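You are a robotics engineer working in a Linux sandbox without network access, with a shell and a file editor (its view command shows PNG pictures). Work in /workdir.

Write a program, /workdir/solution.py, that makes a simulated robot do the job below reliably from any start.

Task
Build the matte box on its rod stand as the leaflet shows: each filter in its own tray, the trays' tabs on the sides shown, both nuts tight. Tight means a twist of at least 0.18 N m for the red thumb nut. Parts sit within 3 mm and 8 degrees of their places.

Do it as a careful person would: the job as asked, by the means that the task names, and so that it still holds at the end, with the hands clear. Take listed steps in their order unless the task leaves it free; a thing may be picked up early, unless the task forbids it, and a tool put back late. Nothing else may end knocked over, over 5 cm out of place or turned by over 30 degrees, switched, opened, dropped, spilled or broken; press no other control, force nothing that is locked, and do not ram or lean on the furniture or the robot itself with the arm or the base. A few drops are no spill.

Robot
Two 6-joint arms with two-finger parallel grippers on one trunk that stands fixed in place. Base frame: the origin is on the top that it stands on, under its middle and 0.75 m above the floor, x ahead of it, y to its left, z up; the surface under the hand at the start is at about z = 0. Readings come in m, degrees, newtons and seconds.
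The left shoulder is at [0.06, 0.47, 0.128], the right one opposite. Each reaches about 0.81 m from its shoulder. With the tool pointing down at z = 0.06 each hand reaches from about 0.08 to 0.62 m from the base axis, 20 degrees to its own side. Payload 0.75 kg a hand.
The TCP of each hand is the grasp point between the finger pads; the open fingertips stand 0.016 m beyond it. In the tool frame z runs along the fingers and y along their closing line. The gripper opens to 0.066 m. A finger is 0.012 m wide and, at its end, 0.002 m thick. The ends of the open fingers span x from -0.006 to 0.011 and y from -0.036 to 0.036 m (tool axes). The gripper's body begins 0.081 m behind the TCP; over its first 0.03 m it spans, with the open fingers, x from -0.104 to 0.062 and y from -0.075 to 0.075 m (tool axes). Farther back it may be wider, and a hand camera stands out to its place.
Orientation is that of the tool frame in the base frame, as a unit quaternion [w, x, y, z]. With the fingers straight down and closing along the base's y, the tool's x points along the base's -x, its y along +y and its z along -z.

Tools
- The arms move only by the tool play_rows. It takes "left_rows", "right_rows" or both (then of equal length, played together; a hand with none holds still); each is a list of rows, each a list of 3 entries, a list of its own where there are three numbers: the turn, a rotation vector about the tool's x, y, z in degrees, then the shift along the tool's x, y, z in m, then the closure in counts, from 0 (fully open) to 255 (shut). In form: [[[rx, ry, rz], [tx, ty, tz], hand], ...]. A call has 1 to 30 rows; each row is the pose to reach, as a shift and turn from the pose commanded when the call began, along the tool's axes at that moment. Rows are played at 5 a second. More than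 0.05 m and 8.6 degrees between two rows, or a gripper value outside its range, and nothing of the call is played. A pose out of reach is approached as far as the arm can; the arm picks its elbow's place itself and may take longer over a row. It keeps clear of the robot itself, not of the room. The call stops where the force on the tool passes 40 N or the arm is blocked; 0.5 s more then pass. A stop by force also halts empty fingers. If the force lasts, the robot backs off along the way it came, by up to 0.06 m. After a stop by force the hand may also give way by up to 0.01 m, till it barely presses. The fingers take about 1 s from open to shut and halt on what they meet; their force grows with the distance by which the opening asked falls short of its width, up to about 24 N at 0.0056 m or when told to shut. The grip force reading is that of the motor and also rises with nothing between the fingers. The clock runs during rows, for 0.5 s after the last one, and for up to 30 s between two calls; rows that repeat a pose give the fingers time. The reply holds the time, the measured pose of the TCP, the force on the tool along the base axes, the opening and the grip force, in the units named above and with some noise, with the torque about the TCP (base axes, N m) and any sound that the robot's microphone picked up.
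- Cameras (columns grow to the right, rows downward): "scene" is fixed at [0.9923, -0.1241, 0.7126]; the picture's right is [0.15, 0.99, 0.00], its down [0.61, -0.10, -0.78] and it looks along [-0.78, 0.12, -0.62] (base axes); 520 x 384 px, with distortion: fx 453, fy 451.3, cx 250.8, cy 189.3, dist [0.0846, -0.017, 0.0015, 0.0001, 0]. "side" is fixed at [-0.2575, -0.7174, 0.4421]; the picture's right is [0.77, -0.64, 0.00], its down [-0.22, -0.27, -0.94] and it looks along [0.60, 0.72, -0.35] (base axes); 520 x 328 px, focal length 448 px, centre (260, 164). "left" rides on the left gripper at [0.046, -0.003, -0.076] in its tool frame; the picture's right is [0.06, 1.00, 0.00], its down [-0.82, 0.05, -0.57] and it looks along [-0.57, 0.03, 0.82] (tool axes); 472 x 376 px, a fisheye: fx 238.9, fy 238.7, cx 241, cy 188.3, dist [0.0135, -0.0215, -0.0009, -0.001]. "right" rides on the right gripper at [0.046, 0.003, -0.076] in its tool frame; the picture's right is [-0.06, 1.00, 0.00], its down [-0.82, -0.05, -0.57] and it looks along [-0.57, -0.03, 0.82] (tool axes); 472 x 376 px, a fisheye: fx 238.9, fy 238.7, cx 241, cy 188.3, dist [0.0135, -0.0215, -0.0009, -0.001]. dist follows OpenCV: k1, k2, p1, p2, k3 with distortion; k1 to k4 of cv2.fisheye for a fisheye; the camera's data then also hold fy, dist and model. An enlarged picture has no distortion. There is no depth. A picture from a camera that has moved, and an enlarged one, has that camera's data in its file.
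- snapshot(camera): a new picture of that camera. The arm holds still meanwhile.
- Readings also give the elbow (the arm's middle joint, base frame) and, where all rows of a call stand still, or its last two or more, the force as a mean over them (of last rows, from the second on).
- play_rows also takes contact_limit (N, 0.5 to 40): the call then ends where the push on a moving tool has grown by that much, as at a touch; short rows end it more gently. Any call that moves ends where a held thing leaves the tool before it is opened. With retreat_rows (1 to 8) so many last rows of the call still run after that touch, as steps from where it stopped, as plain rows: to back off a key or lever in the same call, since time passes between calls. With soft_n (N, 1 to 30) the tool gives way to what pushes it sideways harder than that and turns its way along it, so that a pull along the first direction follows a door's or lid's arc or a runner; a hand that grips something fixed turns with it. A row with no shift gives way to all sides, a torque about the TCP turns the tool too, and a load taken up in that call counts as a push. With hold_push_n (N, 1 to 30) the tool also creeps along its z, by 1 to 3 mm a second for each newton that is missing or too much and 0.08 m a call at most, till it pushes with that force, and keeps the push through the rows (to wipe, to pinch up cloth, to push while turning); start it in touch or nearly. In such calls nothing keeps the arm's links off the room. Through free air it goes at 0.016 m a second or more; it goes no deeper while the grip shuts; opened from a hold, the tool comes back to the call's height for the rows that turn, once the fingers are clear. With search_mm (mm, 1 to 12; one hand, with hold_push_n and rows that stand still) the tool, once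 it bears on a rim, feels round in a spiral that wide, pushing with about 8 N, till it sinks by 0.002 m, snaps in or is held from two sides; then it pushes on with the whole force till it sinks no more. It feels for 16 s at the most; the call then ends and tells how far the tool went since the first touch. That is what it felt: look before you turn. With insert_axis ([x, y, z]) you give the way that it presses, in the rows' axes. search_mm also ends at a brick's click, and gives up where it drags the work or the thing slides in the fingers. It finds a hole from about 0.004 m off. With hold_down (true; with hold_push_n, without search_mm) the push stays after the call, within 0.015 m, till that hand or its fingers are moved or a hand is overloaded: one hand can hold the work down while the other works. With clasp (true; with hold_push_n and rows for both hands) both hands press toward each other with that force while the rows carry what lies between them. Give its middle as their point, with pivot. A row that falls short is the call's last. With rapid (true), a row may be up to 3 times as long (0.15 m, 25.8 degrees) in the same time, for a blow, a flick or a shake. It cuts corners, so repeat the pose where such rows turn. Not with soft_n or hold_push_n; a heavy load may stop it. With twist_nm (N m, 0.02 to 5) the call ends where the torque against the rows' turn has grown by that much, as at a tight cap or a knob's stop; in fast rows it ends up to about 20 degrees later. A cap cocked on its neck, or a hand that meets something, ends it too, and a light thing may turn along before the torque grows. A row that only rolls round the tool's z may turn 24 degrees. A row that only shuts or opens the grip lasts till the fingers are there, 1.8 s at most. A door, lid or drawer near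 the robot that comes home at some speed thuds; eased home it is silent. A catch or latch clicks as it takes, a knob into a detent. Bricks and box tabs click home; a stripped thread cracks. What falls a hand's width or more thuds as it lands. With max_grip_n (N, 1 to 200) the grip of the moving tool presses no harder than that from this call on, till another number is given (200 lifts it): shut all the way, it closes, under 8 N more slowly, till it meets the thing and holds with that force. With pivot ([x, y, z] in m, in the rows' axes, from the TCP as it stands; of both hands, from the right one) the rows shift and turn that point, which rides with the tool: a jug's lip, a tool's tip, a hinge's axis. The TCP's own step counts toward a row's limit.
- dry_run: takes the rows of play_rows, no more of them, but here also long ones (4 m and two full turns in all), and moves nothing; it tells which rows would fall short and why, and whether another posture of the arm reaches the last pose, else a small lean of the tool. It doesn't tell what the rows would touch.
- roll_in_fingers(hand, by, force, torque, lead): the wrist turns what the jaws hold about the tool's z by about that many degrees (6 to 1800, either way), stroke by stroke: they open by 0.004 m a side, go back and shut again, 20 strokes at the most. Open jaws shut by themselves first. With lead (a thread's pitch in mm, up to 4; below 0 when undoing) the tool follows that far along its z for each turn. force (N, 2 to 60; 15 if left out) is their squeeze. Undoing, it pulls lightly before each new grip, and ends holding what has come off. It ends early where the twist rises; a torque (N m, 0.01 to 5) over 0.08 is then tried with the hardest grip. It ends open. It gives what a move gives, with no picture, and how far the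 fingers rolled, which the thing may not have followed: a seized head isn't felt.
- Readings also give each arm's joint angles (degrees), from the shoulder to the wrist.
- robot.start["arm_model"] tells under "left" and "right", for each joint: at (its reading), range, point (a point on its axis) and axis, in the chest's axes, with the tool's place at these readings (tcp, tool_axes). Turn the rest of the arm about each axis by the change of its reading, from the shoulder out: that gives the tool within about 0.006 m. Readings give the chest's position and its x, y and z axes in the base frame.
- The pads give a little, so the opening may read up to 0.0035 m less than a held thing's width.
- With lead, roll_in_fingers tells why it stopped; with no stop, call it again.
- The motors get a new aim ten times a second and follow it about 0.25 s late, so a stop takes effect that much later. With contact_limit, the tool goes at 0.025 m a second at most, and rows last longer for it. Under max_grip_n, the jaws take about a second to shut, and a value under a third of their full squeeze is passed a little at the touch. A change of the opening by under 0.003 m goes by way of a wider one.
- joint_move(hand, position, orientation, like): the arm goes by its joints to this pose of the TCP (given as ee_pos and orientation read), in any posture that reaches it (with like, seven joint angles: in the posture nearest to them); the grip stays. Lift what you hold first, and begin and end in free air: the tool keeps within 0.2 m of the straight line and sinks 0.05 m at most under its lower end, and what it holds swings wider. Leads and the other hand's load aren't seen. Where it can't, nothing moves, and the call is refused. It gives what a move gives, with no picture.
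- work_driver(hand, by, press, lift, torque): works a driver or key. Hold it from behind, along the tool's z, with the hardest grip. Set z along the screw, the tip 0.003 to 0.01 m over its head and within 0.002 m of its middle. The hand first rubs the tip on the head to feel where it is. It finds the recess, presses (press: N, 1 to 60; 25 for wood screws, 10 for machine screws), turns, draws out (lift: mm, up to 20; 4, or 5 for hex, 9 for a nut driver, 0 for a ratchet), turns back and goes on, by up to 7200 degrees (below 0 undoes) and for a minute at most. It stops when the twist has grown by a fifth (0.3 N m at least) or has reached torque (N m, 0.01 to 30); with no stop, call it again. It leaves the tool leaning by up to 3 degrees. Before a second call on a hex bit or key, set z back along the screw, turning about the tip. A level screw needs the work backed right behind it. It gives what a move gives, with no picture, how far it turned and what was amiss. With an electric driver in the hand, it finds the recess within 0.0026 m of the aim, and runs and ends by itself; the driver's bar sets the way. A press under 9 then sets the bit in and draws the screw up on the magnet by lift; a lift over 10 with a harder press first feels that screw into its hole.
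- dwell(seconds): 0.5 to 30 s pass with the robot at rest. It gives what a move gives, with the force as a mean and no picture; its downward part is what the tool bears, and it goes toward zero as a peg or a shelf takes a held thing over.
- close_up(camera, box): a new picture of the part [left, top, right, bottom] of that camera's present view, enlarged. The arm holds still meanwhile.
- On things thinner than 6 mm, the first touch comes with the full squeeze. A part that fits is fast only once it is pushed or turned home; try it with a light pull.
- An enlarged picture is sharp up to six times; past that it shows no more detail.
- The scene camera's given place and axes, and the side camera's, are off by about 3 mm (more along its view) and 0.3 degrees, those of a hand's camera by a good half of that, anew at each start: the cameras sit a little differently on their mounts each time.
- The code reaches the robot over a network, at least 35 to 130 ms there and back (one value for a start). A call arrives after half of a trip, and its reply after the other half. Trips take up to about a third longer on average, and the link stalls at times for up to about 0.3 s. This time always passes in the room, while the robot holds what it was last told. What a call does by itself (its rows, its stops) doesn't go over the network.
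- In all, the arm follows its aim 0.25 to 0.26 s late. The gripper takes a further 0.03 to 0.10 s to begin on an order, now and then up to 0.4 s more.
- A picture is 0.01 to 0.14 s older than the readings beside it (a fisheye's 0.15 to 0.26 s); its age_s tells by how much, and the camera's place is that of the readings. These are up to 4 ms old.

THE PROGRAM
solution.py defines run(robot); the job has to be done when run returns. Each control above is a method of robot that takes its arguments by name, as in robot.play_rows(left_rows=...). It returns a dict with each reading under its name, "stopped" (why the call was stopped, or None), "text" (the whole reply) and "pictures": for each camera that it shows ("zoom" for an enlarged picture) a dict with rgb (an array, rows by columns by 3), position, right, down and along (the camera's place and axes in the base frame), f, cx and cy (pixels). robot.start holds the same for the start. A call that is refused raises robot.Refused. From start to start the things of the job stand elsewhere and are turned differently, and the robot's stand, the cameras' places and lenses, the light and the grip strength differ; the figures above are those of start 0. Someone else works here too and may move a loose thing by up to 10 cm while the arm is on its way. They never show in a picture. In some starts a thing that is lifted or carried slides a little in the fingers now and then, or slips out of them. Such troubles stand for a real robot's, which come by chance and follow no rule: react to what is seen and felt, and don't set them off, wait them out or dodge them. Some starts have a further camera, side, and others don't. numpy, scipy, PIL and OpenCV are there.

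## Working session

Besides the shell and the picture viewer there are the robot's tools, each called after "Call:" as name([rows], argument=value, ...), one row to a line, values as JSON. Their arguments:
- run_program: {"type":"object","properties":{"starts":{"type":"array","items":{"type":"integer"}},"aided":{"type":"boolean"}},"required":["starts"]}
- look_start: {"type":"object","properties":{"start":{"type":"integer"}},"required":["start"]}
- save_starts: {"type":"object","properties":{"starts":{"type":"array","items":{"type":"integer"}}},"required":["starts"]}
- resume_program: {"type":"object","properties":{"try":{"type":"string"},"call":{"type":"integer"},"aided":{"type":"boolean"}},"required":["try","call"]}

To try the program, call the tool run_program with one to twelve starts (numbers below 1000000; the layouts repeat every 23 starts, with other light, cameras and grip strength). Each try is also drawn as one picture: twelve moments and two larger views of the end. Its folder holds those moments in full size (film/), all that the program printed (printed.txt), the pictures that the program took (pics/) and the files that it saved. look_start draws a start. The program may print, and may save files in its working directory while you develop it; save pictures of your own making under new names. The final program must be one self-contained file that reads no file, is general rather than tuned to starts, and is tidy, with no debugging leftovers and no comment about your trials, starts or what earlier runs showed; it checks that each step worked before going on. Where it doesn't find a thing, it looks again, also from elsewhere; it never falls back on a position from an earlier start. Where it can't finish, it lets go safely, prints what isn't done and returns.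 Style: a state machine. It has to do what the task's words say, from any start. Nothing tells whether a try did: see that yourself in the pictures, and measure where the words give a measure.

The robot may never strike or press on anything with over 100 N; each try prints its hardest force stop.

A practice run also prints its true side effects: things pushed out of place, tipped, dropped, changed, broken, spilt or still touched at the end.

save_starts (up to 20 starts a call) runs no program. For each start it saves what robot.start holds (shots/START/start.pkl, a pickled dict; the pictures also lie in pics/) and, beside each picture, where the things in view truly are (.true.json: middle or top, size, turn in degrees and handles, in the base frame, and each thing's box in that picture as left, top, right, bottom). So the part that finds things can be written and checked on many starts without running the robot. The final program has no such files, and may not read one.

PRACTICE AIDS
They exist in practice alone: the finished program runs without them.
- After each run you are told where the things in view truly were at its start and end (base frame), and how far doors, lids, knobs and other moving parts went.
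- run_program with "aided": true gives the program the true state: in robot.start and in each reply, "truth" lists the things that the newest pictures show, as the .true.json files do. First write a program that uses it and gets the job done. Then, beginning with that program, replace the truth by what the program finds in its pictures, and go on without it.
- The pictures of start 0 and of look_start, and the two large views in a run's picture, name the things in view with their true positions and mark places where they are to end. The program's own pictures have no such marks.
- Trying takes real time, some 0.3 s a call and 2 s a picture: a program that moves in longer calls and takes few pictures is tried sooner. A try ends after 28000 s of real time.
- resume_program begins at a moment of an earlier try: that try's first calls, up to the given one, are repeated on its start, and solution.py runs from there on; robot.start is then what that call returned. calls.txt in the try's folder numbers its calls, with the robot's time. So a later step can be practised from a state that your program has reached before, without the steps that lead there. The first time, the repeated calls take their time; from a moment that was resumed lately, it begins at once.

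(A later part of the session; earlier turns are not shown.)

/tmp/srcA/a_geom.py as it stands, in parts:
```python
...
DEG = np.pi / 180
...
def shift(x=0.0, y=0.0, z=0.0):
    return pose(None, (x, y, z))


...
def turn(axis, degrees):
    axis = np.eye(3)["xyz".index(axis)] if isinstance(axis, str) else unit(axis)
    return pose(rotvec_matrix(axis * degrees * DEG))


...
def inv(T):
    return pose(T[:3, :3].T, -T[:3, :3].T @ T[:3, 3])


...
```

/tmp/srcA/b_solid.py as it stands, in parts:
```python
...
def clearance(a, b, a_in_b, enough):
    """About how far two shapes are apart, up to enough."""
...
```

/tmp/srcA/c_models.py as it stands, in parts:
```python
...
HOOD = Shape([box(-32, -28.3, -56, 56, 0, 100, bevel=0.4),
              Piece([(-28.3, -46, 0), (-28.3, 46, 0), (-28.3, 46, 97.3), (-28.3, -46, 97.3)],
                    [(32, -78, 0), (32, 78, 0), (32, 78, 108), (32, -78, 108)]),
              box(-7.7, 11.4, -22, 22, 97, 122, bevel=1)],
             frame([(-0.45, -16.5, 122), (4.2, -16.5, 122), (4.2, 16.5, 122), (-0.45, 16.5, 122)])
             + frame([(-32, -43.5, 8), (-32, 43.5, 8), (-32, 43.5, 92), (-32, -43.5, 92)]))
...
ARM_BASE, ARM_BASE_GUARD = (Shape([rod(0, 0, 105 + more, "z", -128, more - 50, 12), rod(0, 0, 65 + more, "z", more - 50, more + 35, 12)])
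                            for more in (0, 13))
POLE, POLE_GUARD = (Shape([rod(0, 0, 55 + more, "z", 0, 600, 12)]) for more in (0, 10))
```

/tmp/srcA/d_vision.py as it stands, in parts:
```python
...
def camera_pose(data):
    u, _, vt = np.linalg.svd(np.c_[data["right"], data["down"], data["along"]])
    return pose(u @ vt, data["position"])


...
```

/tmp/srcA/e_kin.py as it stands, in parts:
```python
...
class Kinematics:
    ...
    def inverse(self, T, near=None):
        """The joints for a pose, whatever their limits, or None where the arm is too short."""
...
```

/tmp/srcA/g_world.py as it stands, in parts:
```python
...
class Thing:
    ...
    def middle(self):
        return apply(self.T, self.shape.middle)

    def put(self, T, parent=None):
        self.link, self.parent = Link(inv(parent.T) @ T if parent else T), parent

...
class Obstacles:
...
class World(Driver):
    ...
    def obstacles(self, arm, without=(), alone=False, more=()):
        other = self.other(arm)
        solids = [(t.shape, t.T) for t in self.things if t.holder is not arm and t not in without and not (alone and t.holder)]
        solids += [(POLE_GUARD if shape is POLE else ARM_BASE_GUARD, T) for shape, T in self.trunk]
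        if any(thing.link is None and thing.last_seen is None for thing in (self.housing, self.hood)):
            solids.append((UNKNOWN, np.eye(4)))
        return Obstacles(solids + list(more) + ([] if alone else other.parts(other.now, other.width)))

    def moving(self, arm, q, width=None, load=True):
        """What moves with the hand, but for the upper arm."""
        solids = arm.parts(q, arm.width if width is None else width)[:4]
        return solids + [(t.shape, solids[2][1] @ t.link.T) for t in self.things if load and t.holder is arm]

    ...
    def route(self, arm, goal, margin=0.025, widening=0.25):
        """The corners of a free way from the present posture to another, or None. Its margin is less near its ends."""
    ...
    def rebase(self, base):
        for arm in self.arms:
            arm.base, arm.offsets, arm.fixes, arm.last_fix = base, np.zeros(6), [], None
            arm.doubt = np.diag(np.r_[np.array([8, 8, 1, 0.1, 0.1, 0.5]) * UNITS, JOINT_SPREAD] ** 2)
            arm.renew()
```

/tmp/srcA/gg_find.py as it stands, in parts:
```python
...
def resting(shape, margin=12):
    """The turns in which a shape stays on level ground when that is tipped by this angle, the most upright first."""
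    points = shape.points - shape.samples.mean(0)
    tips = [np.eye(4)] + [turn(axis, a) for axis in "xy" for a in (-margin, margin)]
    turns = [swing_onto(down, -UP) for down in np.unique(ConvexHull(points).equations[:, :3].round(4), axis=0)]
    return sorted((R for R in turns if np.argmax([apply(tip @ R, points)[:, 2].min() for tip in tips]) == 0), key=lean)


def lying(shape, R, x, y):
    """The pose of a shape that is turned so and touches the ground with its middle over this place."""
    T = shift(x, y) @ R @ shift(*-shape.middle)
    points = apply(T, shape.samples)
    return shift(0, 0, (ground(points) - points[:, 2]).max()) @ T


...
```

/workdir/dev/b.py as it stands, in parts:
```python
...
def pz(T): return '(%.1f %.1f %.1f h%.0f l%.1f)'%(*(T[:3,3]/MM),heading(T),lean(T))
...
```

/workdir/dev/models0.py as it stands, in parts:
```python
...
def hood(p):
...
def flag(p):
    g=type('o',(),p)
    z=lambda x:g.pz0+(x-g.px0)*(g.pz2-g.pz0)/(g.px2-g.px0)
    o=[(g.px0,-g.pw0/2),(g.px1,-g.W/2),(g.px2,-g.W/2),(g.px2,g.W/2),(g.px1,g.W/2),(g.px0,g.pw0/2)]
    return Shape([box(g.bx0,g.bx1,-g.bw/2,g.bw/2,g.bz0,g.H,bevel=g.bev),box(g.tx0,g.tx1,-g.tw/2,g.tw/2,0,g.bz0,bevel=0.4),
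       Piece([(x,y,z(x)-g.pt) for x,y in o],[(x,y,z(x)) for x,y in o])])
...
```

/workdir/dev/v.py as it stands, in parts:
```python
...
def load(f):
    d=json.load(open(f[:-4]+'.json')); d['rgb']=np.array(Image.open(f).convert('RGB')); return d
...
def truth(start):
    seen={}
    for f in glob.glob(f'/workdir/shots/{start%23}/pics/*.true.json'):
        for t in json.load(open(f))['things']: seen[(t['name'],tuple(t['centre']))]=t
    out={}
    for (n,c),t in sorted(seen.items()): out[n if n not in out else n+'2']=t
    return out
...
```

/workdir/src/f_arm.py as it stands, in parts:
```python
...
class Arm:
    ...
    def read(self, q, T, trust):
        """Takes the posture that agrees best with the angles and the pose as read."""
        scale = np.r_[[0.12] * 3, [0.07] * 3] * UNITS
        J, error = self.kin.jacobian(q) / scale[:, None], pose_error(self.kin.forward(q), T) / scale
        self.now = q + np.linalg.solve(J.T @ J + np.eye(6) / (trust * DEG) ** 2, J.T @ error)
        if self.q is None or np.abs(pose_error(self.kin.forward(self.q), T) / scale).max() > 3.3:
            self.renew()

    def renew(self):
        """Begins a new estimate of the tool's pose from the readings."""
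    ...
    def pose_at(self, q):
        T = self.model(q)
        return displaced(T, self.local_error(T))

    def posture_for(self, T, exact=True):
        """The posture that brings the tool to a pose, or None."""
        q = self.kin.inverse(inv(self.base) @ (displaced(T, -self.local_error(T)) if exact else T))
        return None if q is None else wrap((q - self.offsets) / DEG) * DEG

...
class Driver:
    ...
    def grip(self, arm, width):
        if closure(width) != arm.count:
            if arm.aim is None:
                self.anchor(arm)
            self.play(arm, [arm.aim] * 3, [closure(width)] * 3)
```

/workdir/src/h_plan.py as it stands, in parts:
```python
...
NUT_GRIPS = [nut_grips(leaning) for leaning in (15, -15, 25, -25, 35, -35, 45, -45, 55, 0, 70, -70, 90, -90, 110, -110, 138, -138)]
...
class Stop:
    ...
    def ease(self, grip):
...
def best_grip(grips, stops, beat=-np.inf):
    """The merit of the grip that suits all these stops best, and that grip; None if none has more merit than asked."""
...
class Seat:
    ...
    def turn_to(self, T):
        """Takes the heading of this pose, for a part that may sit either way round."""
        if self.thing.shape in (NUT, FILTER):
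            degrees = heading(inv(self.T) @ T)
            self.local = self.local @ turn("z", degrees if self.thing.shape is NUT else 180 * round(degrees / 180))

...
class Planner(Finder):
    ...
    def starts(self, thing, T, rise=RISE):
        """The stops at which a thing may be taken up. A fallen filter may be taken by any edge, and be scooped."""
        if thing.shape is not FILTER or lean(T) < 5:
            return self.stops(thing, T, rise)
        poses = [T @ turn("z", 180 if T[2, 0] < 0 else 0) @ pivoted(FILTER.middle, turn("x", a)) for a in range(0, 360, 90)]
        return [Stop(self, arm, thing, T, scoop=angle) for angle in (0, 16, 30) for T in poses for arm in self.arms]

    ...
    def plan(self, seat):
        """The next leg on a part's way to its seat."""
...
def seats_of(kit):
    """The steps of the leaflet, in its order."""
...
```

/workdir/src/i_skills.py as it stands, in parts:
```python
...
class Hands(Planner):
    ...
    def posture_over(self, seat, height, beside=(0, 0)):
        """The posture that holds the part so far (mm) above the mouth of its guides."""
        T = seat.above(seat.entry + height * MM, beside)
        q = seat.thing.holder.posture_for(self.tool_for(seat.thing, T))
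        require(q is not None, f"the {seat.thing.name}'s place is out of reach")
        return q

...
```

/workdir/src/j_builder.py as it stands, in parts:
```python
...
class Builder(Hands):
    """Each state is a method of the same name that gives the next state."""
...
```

```bash
cd /workdir; cat src/j_builder.py; cat dev/b.py; cat dev/t_re.py
```

```text
# ---------------------------------------------------------------- the state machine

class State(Enum):
    CALIBRATE = auto()
    SURVEY = auto()
    PLAN = auto()
    SHOVE = auto()
    TAKE = auto()
    REST = auto()
    PASS = auto()
    FIT = auto()
    CHECK = auto()
    PUSH_HOME = auto()
    SQUARE = auto()
    SCREW = auto()
    PUT_ASIDE = auto()
    RECOVER = auto()
    FINISH = auto()
    END = auto()


class Builder(Hands):
    """Each state is a method of the same name that gives the next state."""

    PATIENCE, MOST_LEGS = 9, 25

    def __init__(self, robot):
        super().__init__(robot)
        self.todo, self.leg, self.legs, self.inspected = seats_of(self), None, 0, set()
        self.state, self.setbacks, self.failed, self.trouble = State.CALIBRATE, 0, None, None

    def run(self):
        while self.state is not State.END:
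            note("state", self)
            try:
                self.state = getattr(self, "on_" + self.state.name.lower())()
            except (Setback, self.robot.Refused) as trouble:
                note("SETBACK", self.state.name, trouble)
                self.report(f"setback in {self.state.name}: {trouble}")
                self.setbacks, self.failed, self.trouble = self.setbacks + 1, self.state, trouble
                self.state = State.RECOVER if self.setbacks <= self.PATIENCE else State.FINISH

    def report(self, words):
        print(f"{self.reply['time']:5.0f} s  {words}")

    @property
    def seat(self):
        return self.todo[0]

    def take_bearings(self, arm):
        """Looks at the stand and the racks from several sides; tells whether the arm's errors were found."""
        side, sure = np.sign(arm.kin.shoulder[1]), 0
        for azimuth, dip in ((60, 60), (25, 70), (85, 45), (45, 40), (110, 65)):
            wishes = [(-side * azimuth, dip + more, distance, 0) for more in (0, 10) for distance in (0.3, 0.34, 0.38)]
            if self.visit(arm, self.view_posture(arm, np.array([-0.125, 0.08, 0.04]), wishes)):
                sure += self.orient(arm).sure
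            if sure == 2:
                return True
        return False

    def on_calibrate(self):
        for arm in self.arms:
            self.fit_mount(arm)
        for base in self.find_board():
            self.rebase(base)
            if all(self.take_bearings(arm) for arm in self.arms):
                return State.SURVEY
        raise Setback("the kit's board wasn't found")

    def on_survey(self):
        for thing in self.everything:
            if thing.link is None and thing.last_seen is not None:
                x, y = thing.last_seen[:2]
                self.inspected.discard(thing)
                self.find([thing], (x - 0.17, x + 0.17, y - 0.17, y + 0.17))
        missing = [thing for thing in self.everything if thing.link is None]
        require(not missing or self.find(missing, BENCH), "not all parts were found")
        return State.PLAN

    def inspect(self, nut):
        if nut not in self.inspected:
            arm = self.look_at(nut, (50, 65, 80), (0.17, 0.22, 0.28))
            if arm is None or not self.posture_of_nut(arm, nut):
                nut.lose()
                raise Setback(f"the {nut.name} isn't where it was")
            self.inspected.add(nut)

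    def on_plan(self):
        if not self.todo:
            return State.FINISH
        seat, studs = self.seat, [seat for seat in self.todo if seat.thing.shape is NUT]
        if seat in studs and seat.engaged:
            return State.SCREW
        for stud in studs:
            self.inspect(stud.thing)
        if seat in studs and len(studs) == 2:
            self.pair_off(*studs)
        self.leg = self.plan(seat)
        if seat.thing is self.housing and self.leg.kind == "fit" and not seat.engaged:
            self.leg = self.out_of_the_way(seat, studs) or self.leg
        self.legs += 1
        require(self.leg.grip is not None and self.legs <= self.MOST_LEGS, f"no grip suits the {seat.thing.name}")
        note("leg", self.leg)
        self.report(f"{self.leg.thing.name}: {self.leg.kind} with the {self.leg.arm.name} hand")
        return State.SHOVE if self.leg.kind == "shove" else State.TAKE

    def on_shove(self):
        arm, thing, grip, expected = self.leg.arm, self.leg.thing, self.leg.grip, self.leg.thing.middle
        self.approach(arm, thing, self.leg.start.T @ grip.backed(), grip.opening)
        moved = shift(*(thing.middle - expected)[:2])
        if np.linalg.norm(moved[:3, 3]) < 0.008:
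            self.grip(arm, grip.opening)
            self.push_along(arm, thing, moved @ self.leg.start.T @ grip.T, self.leg.goal @ grip.T)
            self.sight(arm, thing)
        return State.PLAN

    def on_take(self):
        arm, thing, grip, start = self.leg.arm, self.leg.thing, self.leg.grip, self.leg.start
        thing.put(start.T, thing.parent)
        way = start.way_to(grip)
        self.approach(arm, thing, thing.T @ way.backed(), way.opening)
        distance, angle = gap(start.T @ grip.T, thing.T @ grip.T)
        if distance > 0.008 or angle > 6:
            return State.PLAN
        self.close_on(arm, thing, grip, way)
        self.lift(arm, start.rise)
        return State[self.leg.kind.upper()]

    def on_rest(self):
        self.set_down(self.leg.thing, self.leg.goal)
        self.inspected.discard(self.leg.thing)
        return State.PLAN

    def on_pass(self):
        thing, then = self.leg.thing, self.leg.then
        self.hand_over(thing, self.leg.goal, then.arm, then.grip)
        self.leg = then
        return State[then.kind.upper()]

    def on_fit(self):
        self.seat.turn_to(self.leg.goal)
        self.fit_in(self.seat)
        return State.CHECK

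    def on_check(self):
        seat, thing = self.seat, self.seat.thing
        released = inv(seat.host.T) @ seat.above(seat.height if thing.link else seat.entry / 2)
        thing.put(seat.above(seat.loose), seat.host)
        spots = NOWHERE if thing.shape is NUT else seat.mates + seat.entry * UP
        if not self.measure(self.eyes, thing, DROPPED if seat.mishaps else GUIDED, spots, seat.host, [released, *seat.mishaps]):
            thing.lose()
            raise Setback(f"the {thing.name} isn't in its place")
        note("check", thing, seat.offset(seat.loose).ravel() / MM)
        require(seat.engaged, f"the {thing.name} isn't in its guides")
        if thing.shape is NUT:
            return State.SCREW if any(nut.seat for nut in self.nuts) else State.SQUARE
        return self.tick_off() if seat.height < 2 * MM else State.PUSH_HOME

    def on_push_home(self):
        self.setbacks += 1
        require(self.setbacks % 3, f"the {self.seat.thing.name} doesn't go down into its place")
        self.push_home(self.seat, self.leg.arm, self.leg.grip)
        return State.CHECK

    def on_square(self):
        housing, leg = self.housing, self.best_nudge()
        for attempt in range(3 if leg.grip else 0):
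            self.approach(leg.arm, housing, housing.T @ leg.grip.backed(), leg.grip.opening)
            note("square", leg.arm.name, leg.merit, housing)
            if attempt and abs(heading(housing.link.T)) < 1:
                break
            self.nudge(leg.arm, leg.grip)
        return State.SCREW

    def on_screw(self):
        nut, swing = self.seat.thing, self.best_swing(self.seat)
        note("swing", swing.arm.name, swing.grip.leaning, swing.first, swing.last)
        require(swing.span >= 25, f"there is no room to turn the {nut.name}")
        self.grip(swing.arm, swing.grip.opening)
        self.go(swing.arm, swing.arm.posture_for(swing.tool(swing.middle) @ shift(0, 0, -BACK_OFF), exact=False))
        self.gauge(swing)
        try:
            self.enclose(swing)
            self.run_down(swing)
            tight = self.tighten(swing)
        except Setback:
            self.withdraw(swing.arm, swing.grip.opening)
            raise
        self.gauge(swing)
        require(swing.height < 3 * MM, f"the {nut.name} isn't down")
        if not tight:
            print(f"The {nut.name} is as tight as the fingers get it, but the wrist didn't feel {TWIST} N m.")
        return self.tick_off()

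    def tick_off(self):
        seat = self.todo.pop(0)
        self.report(f"{seat.thing.name}: in its place")
        seat.thing.put(blend(seat.T, shift(0, 0, -seat.offset()[:, 2].mean()) @ seat.thing.T, 0.6), seat.host)
        seat.thing.firm, seat.thing.seat, self.setbacks, self.legs = True, seat, 0, 0
        seat.confine()
        return State.PLAN

    def on_recover(self):
        if not any(arm.fixes for arm in self.arms):
            return State.CALIBRATE
        for arm in self.arms:
            self.check_hold(arm)
        if any(self.held(arm) for arm in self.arms):
            return State.PUT_ASIDE if self.setbacks % 3 == 0 else State[self.leg.kind.upper()]
        thing = self.seat.thing
        if self.failed is State.FIT and thing.link is None:
            if np.linalg.norm(thing.last_seen[:2] - apply(self.seat.T, thing.shape.middle)[:2]) < 8 * MM:
                self.withdraw(self.leg.arm, self.leg.grip.release)
                return State.CHECK
        return State.SURVEY

    def on_put_aside(self):
        self.put_aside(self.leg.thing)
        return State.PLAN

    def on_finish(self):
        for arm in self.arms:
            for way_out in (self.put_aside, self.let_down):
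                with suppress(Setback, self.robot.Refused):
                    if self.held(arm) is not None:
                        way_out(self.held(arm))
            with suppress(self.robot.Refused):
                self.park(arm)
        if self.todo:
            print(f"Stopped: {self.trouble}. Not done: " + ", ".join(seat.thing.name for seat in self.todo) + ".")
        else:
            print("The matte box is built.")
        return State.END


def run(robot):
    Builder(robot).run()
exec(open('/workdir/dev/run.py').read())
import io
G=globals()
def _names():
    d={}
    for k,v in G.items():
        if (isinstance(v,type) and v.__module__==Builder.__module__) or isinstance(v,Shape): d.setdefault(id(v),k)
    return d
class Pk(pickle.Pickler):
    def persistent_id(s,o):
        if isinstance(o,Spy): return 'spy'
        if isinstance(o,State): return 'State.'+o.name
        if isinstance(o,Grip): return None
        return s.names.get(id(o)) if isinstance(o,(type,Shape)) else None
class Un(pickle.Unpickler):
    def persistent_load(s,p): return s.spy if p=='spy' else eval(p,G)
def save_ck(w):
    with open('ck%04d.pkl'%w.robot.n,'wb') as f:
        p=Pk(f); p.names=_names(); p.dump(w)
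def load_ck(path,spy):
    u=Un(open(path,'rb')); u.spy=spy; return u.load()
def ck(n,s,call,spy=None): return load_ck('/workdir/runs/%03d_start%d/ck%04d.pkl'%(n,s,call),spy)
NAMES={'housing':'filter housing','hood':'lens hood','flag':'top flag','blue tray':'blue filter tray','yellow tray':'yellow filter tray','grey filter':'grey square filter','orange filter':'orange square filter'}
def true_of(thing):
    t=W.robot.truth
    if 'matte box kit board' not in t or thing.link is None: return ''
    b=np.array(t['matte box kit board']['centre'])*(1,1,0)+(0,0,.011)
    c=[t[n] for n in ([NAMES[thing.name]] if thing.name in NAMES else ['red thumb nut','red thumb nut2']) if n in t]
    if not c: return ''
    c=min(c,key=lambda c:np.linalg.norm(c['centre']-b-thing.middle))
    return 'TRUE-BELIEF %s yaw %s tilt %s'%(np.round((c['centre']-b-thing.middle)/MM,1),c['yaw'],c['tilt'])
def pz(T): return '(%.1f %.1f %.1f h%.0f l%.1f)'%(*(T[:3,3]/MM),heading(T),lean(T))
STOP=lambda w:False
TIGHT=False
def which(w):
    for n in range(40):
        s=pickle.load(open('/workdir/shots/%d/start.pkl'%n,'rb'))
        if np.abs(np.array(s['left_ee_pos'])-w.robot.start['left_ee_pos']).max()<0.001 and np.abs(np.array(s['right_ee_pos'])-w.robot.start['right_ee_pos']).max()<0.001: return n
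def skip(w,*things): w.todo=[s for s in w.todo if s.thing not in things]
class Halt(BaseException): pass
SAVE=True; T00=time.time()
def note(*a):
    k=a[0]; n='#%d'%W.robot.n
    if k=='state':
        w=a[1]; save_ck(w); log('==',w.state.name,w.todo[0].thing.name if w.todo else '',n,'t %.0f real %.0f cpu %.0f'%(w.reply.get('time',0),time.time()-T00,time.process_time()))
        if STOP(w): raise Halt
    elif k=='orient':
        p,f=a[1:]; p.quality=(round(float(f.merit()),2),f.support()[1])
        if W.state.name=='CALIBRATE' or (not p.sure and p.quality[1]>40): keep(p,'orient',SAVE); log('   orient',n,p.arm.name,'pic',len(SHOTS)-1,p.quality,'moved',pose_error(p.tool.expected,p.tool.T)/UNITS)
    elif k=='scan': keep(a[1],'scan',False); log('   scan',n,a[1].arm.name,'pic',len(SHOTS)-1,a[1].quality)
    elif k=='candidate': pass
    elif k=='coarse': EXTRA['coarse']=a[1].merit(a[2],1.22)
    elif k=='found':
        t,m,T=a[1:]; log('   found',t.name,m,pz(T) if T is not None else None,true_of(Thing(t.name,t.shape,T)))
    elif k=='nut':
        t,p,link,found=a[1:]; link.T=t.T; keep(p,'nut zoom',SAVE); log('   nut',n,'pic',len(SHOTS)-1,pz(t.T),' '.join('%.2f/%d'%(m,lean(T)) for m,T in sorted(found,key=lambda i:-i[0])[:7]),'flip %.2f'%found[1][0],true_of(t))
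    elif k=='leg':
        l=a[1]; log('   leg',l.thing.name,l.kind,l.arm.name,'lean',l.grip.leaning,'scoop',l.start.scoop,'from',pz(l.start.T),'merit %.1f'%l.merit,'goal',pz(l.goal),'then lean %d'%l.then.grip.leaning if l.then else '')
    elif k=='check': log('   check',a[1].name,a[2],pz(a[1].T),true_of(a[1]))
    elif k=='measure':
        _,t,fit,pics,host=a; k0=len(SHOTS)
        for p in pics: keep(p,t.name+(' zoom' if p.model is None else ''),SAVE)
        sd=fit.spread(t.link) if t.link in fit.columns else np.zeros(6)
        log('   measure',t.name,n,'pics %d-%d'%(k0,len(SHOTS)-1),' '.join('%s%.2f/%d'%(p.arm.name[0],*p.quality) for p in pics if p.model),'merit %.2f'%fit.merit(t.link,1.5),'moved',np.round(tw(inv(t.link.expected)@t.link.T),1),'sd %.2f %.2f'%(sd[:3].max(),sd[3:].max()),
            'host %s'%np.round(tw(inv(host.link.expected)@host.link.T),1) if host else '',true_of(t) if not t.holder else '')
    elif k=='nut height': log('   nut height',n,'%.1f'%a[1],'housing',pz(a[2].T),'h %.2f'%heading(a[2].T),true_of(a[2]),'nut',true_of(W.seat.thing))
    elif k=='square': log('   square',n,a[1],'%.1f'%a[2],pz(a[3].T),'h %.2f rel %.2f'%(heading(a[3].T),heading(a[3].link.T)),true_of(a[3]))
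    elif k=='tighten':
        sw=a[4]; r=W.reply; y=''
        if TIGHT: W.call('snapshot',camera=sw.arm.name); y=true_of(W.seat.thing)
        log('   tighten',n,a[1],'twist %.2f push %.1f'%(a[2],a[3]),'w',r[sw.arm.name+'_width'],r[sw.arm.name+'_grip_force'],'nut in tool',(apply(inv(sw.arm.T)@W.seat.T,(0,0,.009))-PINCH)/MM,y)
    else: log('  ',k,n,*a[1:])
def build(resume=None,stop=None,patch=None):
    Builder.report=lambda w,words:None
    def run(robot):
        global W,STOP
        spy=Spy(robot)
        if resume:
            W=ck(*resume,spy); spy.n=resume[2]
        else: W=Builder(spy)
        if stop: STOP=stop
        try:
            if patch: patch(W)
            W.run()
        except Halt: pass
        except Exception: log(traceback.format_exc()); print(traceback.format_exc()[-500:])
        log('END real %.0f s, robot %.0f s, calls %d'%(time.time()-T00,W.reply.get('time',0),spy.n))
        pickle.dump(dict(shots=SHOTS,calls=spy.calls,start=spy.start,extra=EXTRA),open('recs.pkl','wb'))
    return run
DROPS={}
def inject(plan):
    """dev only: let go of a thing on its n-th travel at a share of the way, to practise the recovery"""
    DROPS.update({k:list(v) for k,v in plan.items()}); travel=World.travel
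    def patched(w,arm,goal,pace=1.0):
        t=w.held(arm)
        if t is not None and t.name in DROPS:
            DROPS[t.name][0]-=1
            if DROPS[t.name][0]<0:
                frac=DROPS.pop(t.name)[1]; corners=w.route(arm,goal)
                if corners is None: return False
                path=[q for a,b in zip([arm.now]+corners,corners) for q in w.between(arm,a,b,(0.035,7))]
                w.follow(arm,path[:max(1,int(round(frac*len(path))))]); log('   INJECT drop',t.name,pz(t.T))
                w.grip(arm,min(OPEN,t.grip.thickness+0.02)); w.call('dwell',seconds=0.5); w.grip(arm,0.0); w.grip(arm,0.0005); w.grip(arm,0.0)
                return False
        return travel(w,arm,goal,pace)
    World.travel=patched
def go_on():
    """dev only: a part that can't be done is skipped"""
    finish=Builder.on_finish
    def patched(w):
        if not w.todo: return finish(w)
        log('   GIVE UP',w.seat.thing.name,w.trouble); finish(w); t=w.todo.pop(0).thing
        if t is w.housing: return State.END
        if t.link is None: w.everything.remove(t)
        w.todo=[s for s in w.todo if s.host is not t]; w.setbacks=w.legs=0
        return State.PLAN
    Builder.on_finish=patched
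exec(open('/workdir/dev/b.py').read())
n,s,first,last=map(int,sys.argv[1:5]); d='/workdir/runs/%03d_start%d'%(n,s)
class R: start=pickle.load(open(f'/workdir/shots/{s}/start.pkl','rb')); n=0; truth={}
W=w=Builder(R()); w.state=State.FIT; SAVE=False; K=int(os.environ.get('K',6)); AN=os.environ.get('ARM','right')
def log(*a): print(*[np.round(x,2) if isinstance(x,(np.ndarray,float,np.floating)) else x for x in a])
calls=[(int(l.split()[0]),l.split()[-1]) for l in open(d+'/calls.txt') if l[0].isdigit() or l.strip()[:1].isdigit()]
fs=sorted(glob.glob(d+'/pics/*.png')); zs=[k for k,f in enumerate(fs) if f.endswith('zoom.png')]; zc=[c for c,t in calls if t=='close_up']
looks=[]
for k,c in zip(zs,zc):
    if first<=c<=last:
        if k-1 in zs: looks[-1]['z'].append(load(fs[k]))
        else:
            m=2 if dict(calls)[c-2]=='snapshot' else 1
            looks.append(dict(c=c,w=[(fs[j].split('_')[-1][:-4],load(fs[j])) for j in range(k-m,k)],z=[load(fs[k])]))
for a in w.arms: w.fit_mount(a)
b=truth(s)['matte box kit board']['centre']; w.rebase(inv(shift(b[0],b[1],0.011)))
seats=seats_of(w); w.hood.last_seen=w.flag.last_seen=np.zeros(3)
for seat in seats[:K]:
    seat.thing.put(seat.T@(eval(sys.argv[5]) if seat.thing is w.housing else np.eye(4)),seat.host); seat.thing.firm=True; seat.thing.seat=seat
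seat=seats[K]; th=seat.thing; th.link=None
def place(arm,data):
    T=camera_pose(data)@inv(arm.given_mount); arm.read(arm.kin.inverse(T),T,1.0)
def snap(arm,fitted=()): return w.picture(arm,dict(cur['w'])[arm.name],fitted)
def close(arm,points,fitted=()):
    P=dict(cur['w'])[arm.name]['position']
    for k,z in enumerate(cur['z']):
        if np.linalg.norm(np.subtract(z['position'],P))<0.01: return w.picture(arm,cur['z'].pop(k),fitted)
w.snapshot,w.close_up=snap,close
for cur in looks[:2]*2:
    for nm,data in cur['w']: a=getattr(w,nm); place(a,data); a.renew(); p=w.orient(a); print(nm,p.quality,end=' ')
arm=getattr(w,AN); arm.width=GRIPS[th.shape][0].thickness-0.001; w.other(arm).width=OPEN
place(arm,dict(looks[1]['w'])[AN]); th.put(seat.above(seat.entry+0.003),arm); seat.turn_to(th.T)
g=min(GRIPS[th.shape],key=lambda g:gap(inv(th.link.T),g.T)[1]); print(g.leaning,gap(inv(th.link.T),g.T)); th.link.T=inv(g.T)
pickle.dump(0,open('/dev/null','wb')); allp=[]
for k,cur in enumerate(looks):
    for nm,data in cur['w']: place(getattr(w,nm),data)
    eyes=[getattr(w,nm) for nm,_ in cur['w']]; R.n=cur['c']; k0=len(SHOTS)
    def keep(p,tag,save=True):
        SHOTS.append(p)
        if p.model is None: allp.append(cv2.resize(overlay(p,1.0,label=str(cur['c'])),(370,370),interpolation=cv2.INTER_AREA))
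    if k<len(looks)-1:
        print('   before',(seat.offset(seat.entry).ravel()/MM).round(1))
        w.measure(eyes,th,HELD,seat.mates,seat.host); print('   AFTER',(seat.offset(seat.entry).ravel()/MM).round(1),'link',tw(g.T@th.link.T).round(1),'housing',tw(inv(seats[0].local)@w.housing.link.T).round(1),'stand',tw(inv(on_board(-110,-5))@w.stand.T).round(1))
    else:
        arm.width=0.013; w.eyes=eyes; w.todo=[seat]; th.put(seat.above(seat.drop))
        try: print(w.on_check())
        except Setback as e: print(e)
sheet(allp[int(os.environ.get('A',4)):][:16],cols=4)
```

```bash
cd /workdir; cat src/g_world.py; ls runs/040_start95/pics | tail -8
```

```text
# ---------------------------------------------------------------- the world: things, free ways and looks

DOWN = np.diag([-1.0, 1.0, -1.0])
UNKNOWN = Shape([box(-340, 160, -450, 450, -400, 140)])


class Thing:
    """A shape that lies on the board, sits in a part or rides on a hand. A firm one is known well enough to steer by."""

    def __init__(self, name, shape, T=None, firm=False):
        self.name, self.shape, self.firm = name, shape, firm
        self.link, self.parent, self.grip = None if T is None else Link(T), None, None
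        self.last_seen, self.seat, self.misses = None, None, []

    @property
    def holder(self):
        return self.parent if isinstance(self.parent, Arm) else None

    @property
    def strayed(self):
        return self.last_seen is not None

    @property
    def chain(self):
        return (self.parent.chain if self.parent else []) + [self.link]

    @property
    def T(self):
        return self.parent.T @ self.link.T if self.parent else self.link.T

    @property
    def middle(self):
        return apply(self.T, self.shape.middle)

    def put(self, T, parent=None):
        self.link, self.parent = Link(inv(parent.T) @ T if parent else T), parent

    def lose(self):
        self.last_seen, self.link, self.parent, self.firm = self.middle, None, None, False


def on_board(x, y, degrees=-90):
    return shift(x * MM, y * MM, 0) @ turn("z", degrees)


def ground(points, rim=0.0):
    """The height of the board or the table under these points."""
    return np.where((np.abs(points[..., :2]) < BOARD.high[:2] + rim).all(-1), 0.0, TABLE)


class Obstacles:
    def __init__(self, solids):
        self.shapes = [shape for shape, _ in solids]
        self.backs = [inv(T) for _, T in solids]
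        self.middles = np.array([apply(T, shape.middle) for shape, T in solids])
        self.radii = np.array([shape.radius for shape in self.shapes])

    def clearance(self, solids, enough=0.03, floor=TABLE):
        for shape, T in solids:
            enough = min(enough, apply(T, shape.points)[:, 2].min() - floor)
            middle = apply(T, shape.middle)
            for k in np.flatnonzero(np.linalg.norm(self.middles - middle, axis=1) - self.radii < shape.radius + enough):
                other, inside = self.shapes[k], apply(self.backs[k], middle)
                if np.linalg.norm(inside - np.clip(inside, other.low, other.high)) < shape.radius + enough:
                    enough = clearance(shape, other, self.backs[k] @ T, enough)
        return enough


class World(Driver):
    """Knows where things are, keeps the arms clear of them, and looks at them."""

    def __init__(self, robot):
        super().__init__(robot)
        self.board = Thing("board", BOARD, np.eye(4), True)
        self.stand = Thing("rod stand", STAND, on_board(-110, -5), True)
        self.leaflet = Thing("leaflet", LEAFLET, np.eye(4), True)
        self.blue = Thing("blue tray", TRAY, on_board(-160, 150), True)
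        self.yellow = Thing("yellow tray", TRAY, on_board(-160, 208, 90), True)
        self.orange = Thing("orange filter", FILTER, on_board(-160, 262), True)
        self.grey = Thing("grey filter", FILTER, on_board(-160, 312), True)
        self.housing, self.hood, self.flag = Thing("housing", HOUSING), Thing("hood", HOOD), Thing("flag", FLAG)
        self.nuts = [Thing("first nut", NUT), Thing("second nut", NUT)]
        self.racks = {thing: Thing("rack", TRAY_RACK if thing.shape is TRAY else FILTER_RACK, thing.T, True)
                      for thing in (self.blue, self.yellow, self.orange, self.grey)}
        self.everything = [self.board, self.stand, self.leaflet, self.blue, self.yellow, self.orange, self.grey,
                           self.housing, self.hood, self.flag, *self.nuts, *self.racks.values(),
                           Thing("flag holder", FLAG_HOLDER, on_board(10, -235.2), True),
                           Thing("flag rest", FLAG_REST, on_board(10, -295.4), True)]

    @property
    def things(self):
        return [thing for thing in self.everything if thing.link is not None]

    @property
    def trunk(self):
        return [(ARM_BASE, arm.base @ shift(*arm.kin.shoulder)) for arm in self.arms] + [(POLE, self.left.base)]

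    def other(self, arm):
        return self.right if arm is self.left else self.left

    def held(self, arm):
        return next((thing for thing in self.everything if thing.holder is arm), None)

    # ---- free ways

    def obstacles(self, arm, without=(), alone=False, more=()):
        other = self.other(arm)
        solids = [(t.shape, t.T) for t in self.things if t.holder is not arm and t not in without and not (alone and t.holder)]
        solids += [(POLE_GUARD if shape is POLE else ARM_BASE_GUARD, T) for shape, T in self.trunk]
        if any(thing.link is None and thing.last_seen is None for thing in (self.housing, self.hood)):
            solids.append((UNKNOWN, np.eye(4)))
        return Obstacles(solids + list(more) + ([] if alone else other.parts(other.now, other.width)))

    def moving(self, arm, q, width=None, load=True):
        """What moves with the hand, but for the upper arm."""
        solids = arm.parts(q, arm.width if width is None else width)[:4]
        return solids + [(t.shape, solids[2][1] @ t.link.T) for t in self.things if load and t.holder is arm]

    def between(self, arm, a, b, step=(0.012, 5)):
        distance, angle = gap(arm.model(a), arm.model(b))
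        n = 1 + int(max(distance / step[0], angle / step[1], np.abs(b - a).max() / DEG / step[1]))
        return [a + (b - a) * k / n for k in range(1, n + 1)]

    def route(self, arm, goal, margin=0.025, widening=0.25):
        """The corners of a free way from the present posture to another, or None. Its margin is less near its ends."""
        obstacles, ends = self.obstacles(arm), [arm.now, goal]
        places = np.array([arm.model(q)[:3, 3] for q in ends])
        room = np.array([obstacles.clearance(self.moving(arm, q)) for q in ends]) - 3 * MM

        def free(q):
            need = min(margin, (room + widening * np.linalg.norm(places - arm.model(q)[:3, 3], axis=1)).min())
            return arm.kin.ease(q) > -3 and obstacles.clearance(self.moving(arm, q), need + MM) >= need

        nodes, known, random = list(ends), {}, np.random.default_rng(1)
        for attempt in range(6):
            while True:
                costs = np.linalg.norm((np.array(nodes)[:, None] - np.array(nodes)) * (1, 1, 1, 0.5, 0.5, 0.2), axis=2) + 0.05
                for (i, j), is_free in known.items():
                    costs[i, j] = costs[j, i] = costs[i, j] if is_free else 0
                before = dijkstra(costs, indices=0, return_predecessors=True)[1]
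                if before[1] < 0:
                    break
                way = [1]
                while way[0]:
                    way.insert(0, before[way[0]])
                for i, j in zip(way, way[1:]):
                    if (i, j) not in known:
                        known[i, j] = known[j, i] = all(free(q) for q in random.permutation(self.between(arm, nodes[i], nodes[j])))
                    if not known[i, j]:
                        break
                else:
                    return [nodes[k] for k in way[1:]]
            poses = [shift(0, 0, 0.04 * (attempt + 1)) @ arm.model(q) for q in ends]
            poses += [arm.model(q) @ shift(0, 0, -0.04 * (attempt + 1)) for q in ends]
            for _ in range(10):
                T = arm.model(ends[0] + (ends[1] - ends[0]) * random.choice([0, 0, 1, 1, random.random()]))
                inward = unit((apply(arm.base, arm.kin.shoulder) - T[:3, 3]) * (1, 1, 0))
                way = UP * random.uniform(0.03, 0.2) + inward * random.uniform(0, 0.1) + random.normal(0, 0.02 * attempt, 3)
                poses.append(shift(*way) @ T)
            nodes += [q for q in (arm.posture_for(T, exact=False) for T in poses) if q is not None and free(q)]
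        return self.route(arm, goal, 0.015, 0.03) if widening > 0.1 else None

    def travel(self, arm, goal, pace=1.0):
        """Goes to a posture by a free way; tells whether it got there."""
        corners = self.route(arm, goal)
        if corners is None:
            return False
        if arm.drift > 8:
            self.anchor(arm)
        arm.bias = np.zeros(6)
        path = [q for a, b in zip([arm.now] + corners, corners) for q in self.between(arm, a, b, (0.035 * pace, 7 * pace))]
        done = self.follow(arm, path)
        return bool(done and gap(arm.T, arm.pose_at(goal))[0] < 0.02)

    def slide(self, arm, T, step=0.01, **options):
        """Moves the tool along a straight line."""
        here = arm.T
        distance, angle = gap(here, T)
        n = 1 + int(max(distance / step, angle / 4))
        path = [arm.posture_for(blend(here, T, k / n)) for k in range(1, n + 1)]
        return all(q is not None for q in path) and self.follow(arm, path, exact=True, **options)

    def park(self, arm):
        """Folds the arm back over its own base."""
        side = np.sign(arm.kin.shoulder[1])
        postures = [np.array([side * waist, -35, 100, 0, 100, 0]) * DEG for waist in (10, 45, 80)]
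        if min(np.abs(q - arm.now).max() for q in postures) < 5 * DEG:
            return True
        obstacles = self.obstacles(arm)
        return any(obstacles.clearance(self.moving(arm, q)) > 0.02 and self.travel(arm, q) for q in postures)

    def visit(self, arm, goal):
        """Travels; the other arm makes way if need be."""
        other = self.other(arm)
        if goal is None:
            return False
        crowded = Obstacles(other.parts(other.now, other.width)).clearance(self.moving(arm, goal), 0.06, -1) < 0.055
        if self.held(other) is None and (crowded or self.route(arm, goal) is None):
            self.park(other)
        return self.travel(arm, goal)

    # ---- looks

    def view_posture(self, arm, point, wishes, seen=None, but=None, avoid=()):
        """The first posture from which the camera sees a point. A wish is (heading, dip, distance, roll)."""
        other = self.other(arm)
        busy = self.held(other) is not None
        obstacles = self.obstacles(arm, alone=not busy, more=avoid)
        solids = [(t.shape, t.T) for t in self.things if t not in (self.board, but)] + other.parts(other.now, other.width) * busy
        best = (0.3, None)
        for azimuth, dip, distance, roll in wishes:
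            sight = turn("z", azimuth) @ turn("y", dip)
            R = (sight @ turn("x", roll) @ turn("y", -70))[:3, :3] @ DOWN
            eye = point - distance * sight[:3, 0]
            q = arm.posture_for(pose(R, eye - R @ arm.mount.T[:3, 3]), exact=False)
            if arm.kin.ease(q) < 4:
                continue
            shown = np.ones(1 if seen is None else len(seen), bool)
            for shape, T in solids if seen is not None else ():
                shown &= ~shape.blocks(apply(inv(T), seen), apply(inv(T), eye))
            if shown.mean() > best[0] and obstacles.clearance(self.moving(arm, q, OPEN)) >= 0.025:
                best = (shown.mean(), q)
                if shown.mean() > 0.8:
                    break
        return best[1]

    def bodies(self, fitted):
        bodies = [Body(t.shape, t.chain, t.firm or t in fitted) for t in self.things]
        for arm in self.arms:
            bodies += [Body(shape, [arm.tool, Link(inv(arm.model(arm.q)) @ T)], False) for shape, T in arm.parts(arm.q, arm.width)]
        bodies += [Body(shape, [Link(T)], False) for shape, T in self.trunk]
        return bodies

    def picture(self, arm, data, fitted=()):
        arm.read(arm.now, camera_pose(data) @ inv(arm.given_mount), 1.0)
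        picture = Picture(data, [arm.tool, arm.mount], self.bodies(fitted))
        picture.arm, picture.tool = arm, arm.tool
        return picture

    def snapshot(self, arm, fitted=()):
        return self.picture(arm, self.call("snapshot", camera=arm.name)["pictures"][arm.name], fitted)

    def close_up(self, arm, points, fitted=()):
        """An enlarged picture of the region of these points, or None if they lie outside the view."""
        view = Picture(arm.lens, [Link(arm.tool.T), arm.mount])
        uv = view.pixels(points)
        uv = uv[view.inside(uv, 0)]
        if not len(uv):
            return None
        half = np.clip(np.ptp(uv, axis=0).max() / 2 + 6, 38, view.size.min() / 2 - 2)
        u, v = np.clip((uv.min(0) + uv.max(0)) / 2, half + 1, view.size - half - 1)
        reply = self.call("close_up", camera=arm.name, box=[int(u - half), int(v - half), int(u + half), int(v + half)])
        return self.picture(arm, reply["pictures"]["zoom"], fitted)

    def learn(self, fit):
        """Keeps what a fit tells of the hands' true poses."""
        for arm in self.arms:
            if arm.tool in fit.columns:
                spread = fit.spread(arm.tool)
                arm.last_fix = (arm.q, arm.tool.T, spread)
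                if spread[:3].max() < 2.5 and spread[3:].max() < 0.5:
                    k, axes = fit.columns[arm.tool], np.kron(np.eye(2), arm.tool.T[:3, :3])
                    covariance = axes @ fit.covariance[k:k + 6, k:k + 6] @ axes.T + np.diag(np.r_[[1.2] * 3, [0.25] * 3] * UNITS) ** 2
                    apart = [fix for fix in arm.fixes if np.abs(fix[0] - arm.q).max() > 4 * DEG]
                    arm.fixes = apart[-30:] + [(arm.q, arm.tool.T, np.linalg.inv(covariance))]
        calibrate(self.arms)

    def orient(self, arm):
        """Takes a picture and finds the hand's true pose from the firm things in it."""
        picture, tool, rough = self.snapshot(arm), arm.tool, arm.spread[1] > 0.9
        fit = None if rough else Fit([picture], (4, 2.5, 1.5, 1), 7)
        if rough or fit.merit() < 0.55:
            starts = [tool.T] * (not rough)
            for degrees, tolerance in ((8, 6), (3, 3)) if rough else ((2, 3),):
                tool.T = tool.expected
                aim_camera(picture, tool, degrees, np.arange(-(degrees // 3), degrees // 3 + 1) * 3, tolerance)
                starts.append(tool.T)
            fit = best_fit([picture], tool, starts, (6, 4, 2.5, 1.5, 1), 7, shakes=(12, 6) if rough else ())
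        picture.sure = fit.merit() > (0.55 if rough else 0.42)
        note("orient", picture, fit)
        if picture.sure:
            self.learn(fit)
        else:
            tool.T = tool.expected
        return picture

    def fit_mount(self, arm):
        """Finds how the camera sits on the hand from the fingers in its picture."""
        arm.mount.trust(((1.4, 1.4, 2.5), 0.2))
        picture = Picture(arm.lens, [arm.mount], [Body(FINGERS[s], [Link(shift(0, s * arm.width / 2, 0))]) for s in SIDES])
        marks, maps = marks_of([picture], 3), picture.orientation_maps(4)
        points = np.vstack([apply(inv(arm.mount.T) @ m.body.T, m.points[m.outline]) for m in marks])
        bins = direction_bins(np.vstack([m.project()[1][m.outline] for m in marks]))
        shifts = np.array(list(product(range(-5, 6), range(-5, 6), (-4, 0, 4)))) * MM
        u, v = np.round(picture.lens(points - shifts[:, None])).astype(int).transpose(2, 0, 1)
        arm.mount.T = arm.mount.T @ shift(*shifts[maps[bins, v, u].sum(1).argmax()])
        Fit([picture], (3, 2, 1, 1), 3)
        arm.mount.trust(None)

    def find_board(self):
        """The likely places of the robot in the board's frame, from the fixed cameras; the best first."""
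        place, cameras = Link(np.eye(4)), [name for name in ("scene", "side") if name in self.robot.start["pictures"]]
        bodies = [Body(t.shape, [place, t.link], t.firm) for t in self.things]
        for arm in self.arms:
            bodies += [Body(shape, [Link(inv(arm.base) @ T)], False) for shape, T in arm.parts(arm.now, arm.width)]
        shots = [self.call("snapshot", camera=name)["pictures"][name] for name in cameras]
        pictures = [Picture(data, [Link(camera_pose(data))], bodies) for data in shots]
        poses = [shift(x, y, -TABLE) @ turn("z", a) for x in (0.33, 0.48) for y in (-0.15, 0, 0.15) for a in range(-16, 17, 4)]
        guesses = []
        for T in distinct(search(pictures, place, poses, 0.16, 0.005, 4), BOARD, 0.045, 3):
            place.T = T
            place.trust(((20, 20, 1), (0.1, 0.1, 3)))
            guesses.append((Fit(pictures, (4, 2.5, 1.5)).support(width=1.8)[0], inv(place.T)))
        return [T for _, T in sorted(guesses, key=lambda guess: -guess[0])]

    def rebase(self, base):
        for arm in self.arms:
            arm.base, arm.offsets, arm.fixes, arm.last_fix = base, np.zeros(6), [], None
            arm.doubt = np.diag(np.r_[np.array([8, 8, 1, 0.1, 0.1, 0.5]) * UNITS, JOINT_SPREAD] ** 2)
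            arm.renew()
116_zoom.json
116_zoom.png
117_zoom.json
117_zoom.png
123_left.json
123_left.png
124_zoom.json
124_zoom.png
```

```bash
cd /workdir; cat > dev/t_95.py <<'EOF'
exec(open('/workdir/dev/b.py').read())
s=95; d='/workdir/runs/040_start95'
class R: start=pickle.load(open(f'/workdir/shots/{s}/start.pkl','rb')); n=0; truth={}
W=w=Builder(R()); t=truth(s); b=t['matte box kit board']['centre']; w.rebase(inv(shift(b[0],b[1],0.011)))
seats=seats_of(w)
print({k:(v['centre'],v['yaw']) for k,v in t.items()})
w.hood.last_seen=w.flag.last_seen=np.zeros(3)
seats[0].thing.put(seats[0].T,w.stand)
data=load(d+'/pics/123_left.png')
a=w.left
T=camera_pose(data)@inv(a.given_mount); q=a.kin.inverse(T); print(np.round(q/DEG,1),a.kin.ease(q),np.round(a.kin.limits/DEG).tolist())
a.read(q,T,1.0)
print(pz(a.T),a.T.round(2))
for dz,bk in ((0,0),(0,.04),(.035,.04),(0.06,0.04)):
    q=a.posture_for(shift(0,0,dz)@a.T@shift(0,0,bk)); print(dz,bk,np.round(q/DEG,1),a.kin.ease(q))
    parts=a.parts(q,0.026)
    for th in w.things:
        c=[Obstacles([(th.shape,th.T)]).clearance([p],0.03,-1) for p in parts[:4]]
        if min(c)<0.03: print('    ',th.name,np.round(np.array(c)*1000,1))
    for shape,T in w.trunk:
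        c=[Obstacles([(POLE_GUARD if shape is POLE else ARM_BASE_GUARD,T)]).clearance([p],0.03,-1) for p in parts[:4]]
        if min(c)<0.03: print('    trunk',shape is POLE,np.round(np.array(c)*1000,1))
EOF
python3 dev/t_95.py; grep -n "POLE\|ARM_BASE" src/c_models.py
```

```text
{'blue filter tray': ([0.206, 0.13, 0.076], -90.0), 'filter housing': ([0.429, 0.28, 0.064], -80.0), 'grey square filter': ([0.195, 0.292, 0.061], -90.0), 'lens hood': ([0.074, -0.238, 0.067], 33.0), 'matte box kit board': ([0.355, -0.02, 0.024], -90.0), 'matte box leaflet': ([0.516, -0.02, 0.144], -90.0), 'orange square filter': ([0.195, 0.242, 0.061], -90.0), 'red thumb nut': ([0.161, -0.023, 0.018], -130.0), 'red thumb nut2': ([0.216, -0.173, 0.018], 95.0), 'rod stand': ([0.245, -0.025, 0.042], -90.0), 'top flag': ([0.346, -0.391, 0.009], -114.0), 'yellow filter tray': ([0.184, 0.188, 0.076], 90.0)}
[-80.3  49.8  41.   -4.7  90.5  20.3] 7.87690120947811 [[-175.0, 175.0], [-104.0, 70.0], [2.0, 178.0], [-175.0, 175.0], [-105.0, 126.0], [-175.0, 175.0]]
(-216.3 -67.7 61.7 h89 l175.1) [[ 0.18  0.98 -0.08 -0.22]
 [ 0.98 -0.18  0.01 -0.07]
 [-0.01 -0.09 -1.    0.06]
 [ 0.    0.    0.    1.  ]]
0 0 [-80.3  49.8  41.   -4.7  90.5  20.3] 7.876901209478116
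     housing [30.   6.2  9.2 30. ]
    trunk True [30.  30.  18.8 30. ]
0 0.04 [-80.6  50.6  47.3  -4.7  83.5  20.6] 11.01058230610773
     board [ 7.1  5.  30.  30. ]
     rod stand [30.  16.5 30.  30. ]
     housing [30.   5.9 11.  30. ]
    trunk True [30.  30.  16.5 30. ]
0.035 0.04 [-80.6  49.6  42.5  -4.7  89.3  20.1] 8.617954876903447
     housing [30.   5.9 11.1 30. ]
    trunk True [30.  30.  16.4 30. ]
0.06 0.04 [-80.6  49.6  37.6  -4.7  94.1  19.7] 6.165891736222842
     housing [30.   5.9 12.9 30. ]
    trunk True [30.  30.  16.4 30. ]
59:ARM_BASE, ARM_BASE_GUARD = (Shape([rod(0, 0, 105 + more, "z", -128, more - 50, 12), rod(0, 0, 65 + more, "z", more - 50, more + 35, 12)])
61:POLE, POLE_GUARD = (Shape([rod(0, 0, 55 + more, "z", 0, 600, 12)]) for more in (0, 10))
```

View /workdir/runs/040_start95/pics/123_left.png

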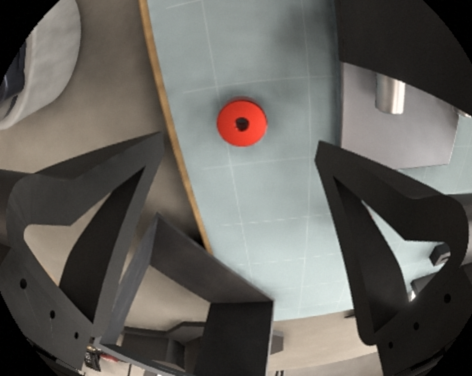

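```bash
cd /workdir; cat >> dev/t_95.py <<'EOF'
print('----')
nut=w.nuts[0]; nut.put(shift(-0.213,-0.069,0)); w.nuts[1].put(shift(0.216-0.355,-0.173+0.02,0))
w.hood.put(lying(HOOD,turn('z',33+0)@resting(HOOD)[0],0,0)); w.hood.put(shift(*(np.array([0.074-0.355,-0.238+0.02])-w.hood.middle[:2]))@w.hood.T)
r=w.right; qp=np.array([-10,-35,100,0,100,0])*DEG; r.now=r.q=qp; r.renew()
leg=w.plan(seats[1]); print(leg.arm.name,leg.kind,leg.merit,leg.grip.leaning)
for arm in w.arms:
    for st in w.starts(nut,nut.T):
        if st.arm is arm:
            print(arm.name,[(g[0].leaning,round(best_grip(g,[st])[0],1)) for g in NUT_GRIPS])
a=w.left; q0=a.now.copy(); rng=np.random.default_rng(0)
seats[1].turn_to(leg.goal)
for k in range(8):
    T=shift(*rng.normal(0,0.002,3))@shift(0,0,.035)@a.pose_at(q0)@shift(0,0,0.04)
    a.now=a.q=a.posture_for(T); a.width=0.025; nut.put(shift(0,0,0.035)@shift(-0.213,-0.069,0),a)
    goal=w.posture_over(seats[1],22,seats[1].aside); t0=time.time()
    ro=w.route(a,goal); print(k,None if ro is None else len(ro),'room',[round(1000*w.obstacles(a).clearance(w.moving(a,q)),1) for q in (a.now,goal)],round(time.time()-t0,1),np.round(goal/DEG))
EOF
python3 dev/t_95.py | sed -n '/----/,$p'
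```

```text
----
left fit 5.784051237699119 0
left [(15, -inf), (-15, -inf), (25, -inf), (-25, -inf), (35, -inf), (-35, -inf), (45, -inf), (-45, -inf), (55, -inf), (0, np.float64(5.8)), (70, -inf), (-70, -inf), (90, -inf), (-90, -inf), (110, -inf), (-110, -inf), (138, -inf), (-138, -inf)]
right [(15, 14.6), (-15, 12.2), (25, 14.4), (-25, 11.3), (35, 12.9), (-35, 9.7), (45, 11.6), (-45, 8.7), (55, -inf), (0, np.float64(5.7)), (70, -inf), (-70, -inf), (90, -inf), (-90, -inf), (110, -inf), (-110, -inf), (138, -inf), (-138, -inf)]
0 3 room [6.0, 13.5] 0.3 [-63.  29.  69.  -5.  83.  23.]
1 4 room [6.8, 13.0] 0.5 [-63.  29.  69.  -5.  83.  23.]
2 4 room [3.9, 14.2] 0.4 [-63.  29.  70.  -5.  82.  23.]
3 None room [8.4, 12.4] 0.5 [-64.  29.  69.  -5.  83.  23.]
4 None room [7.6, 11.5] 0.5 [-64.  29.  70.  -5.  82.  23.]
5 None room [7.4, 11.8] 0.5 [-63.  29.  69.  -5.  83.  23.]
6 None room [4.7, 13.9] 0.5 [-63.  29.  70.  -5.  82.  23.]
7 None room [7.1, 13.0] 0.4 [-63.  30.  69.  -5.  83.  23.]
```

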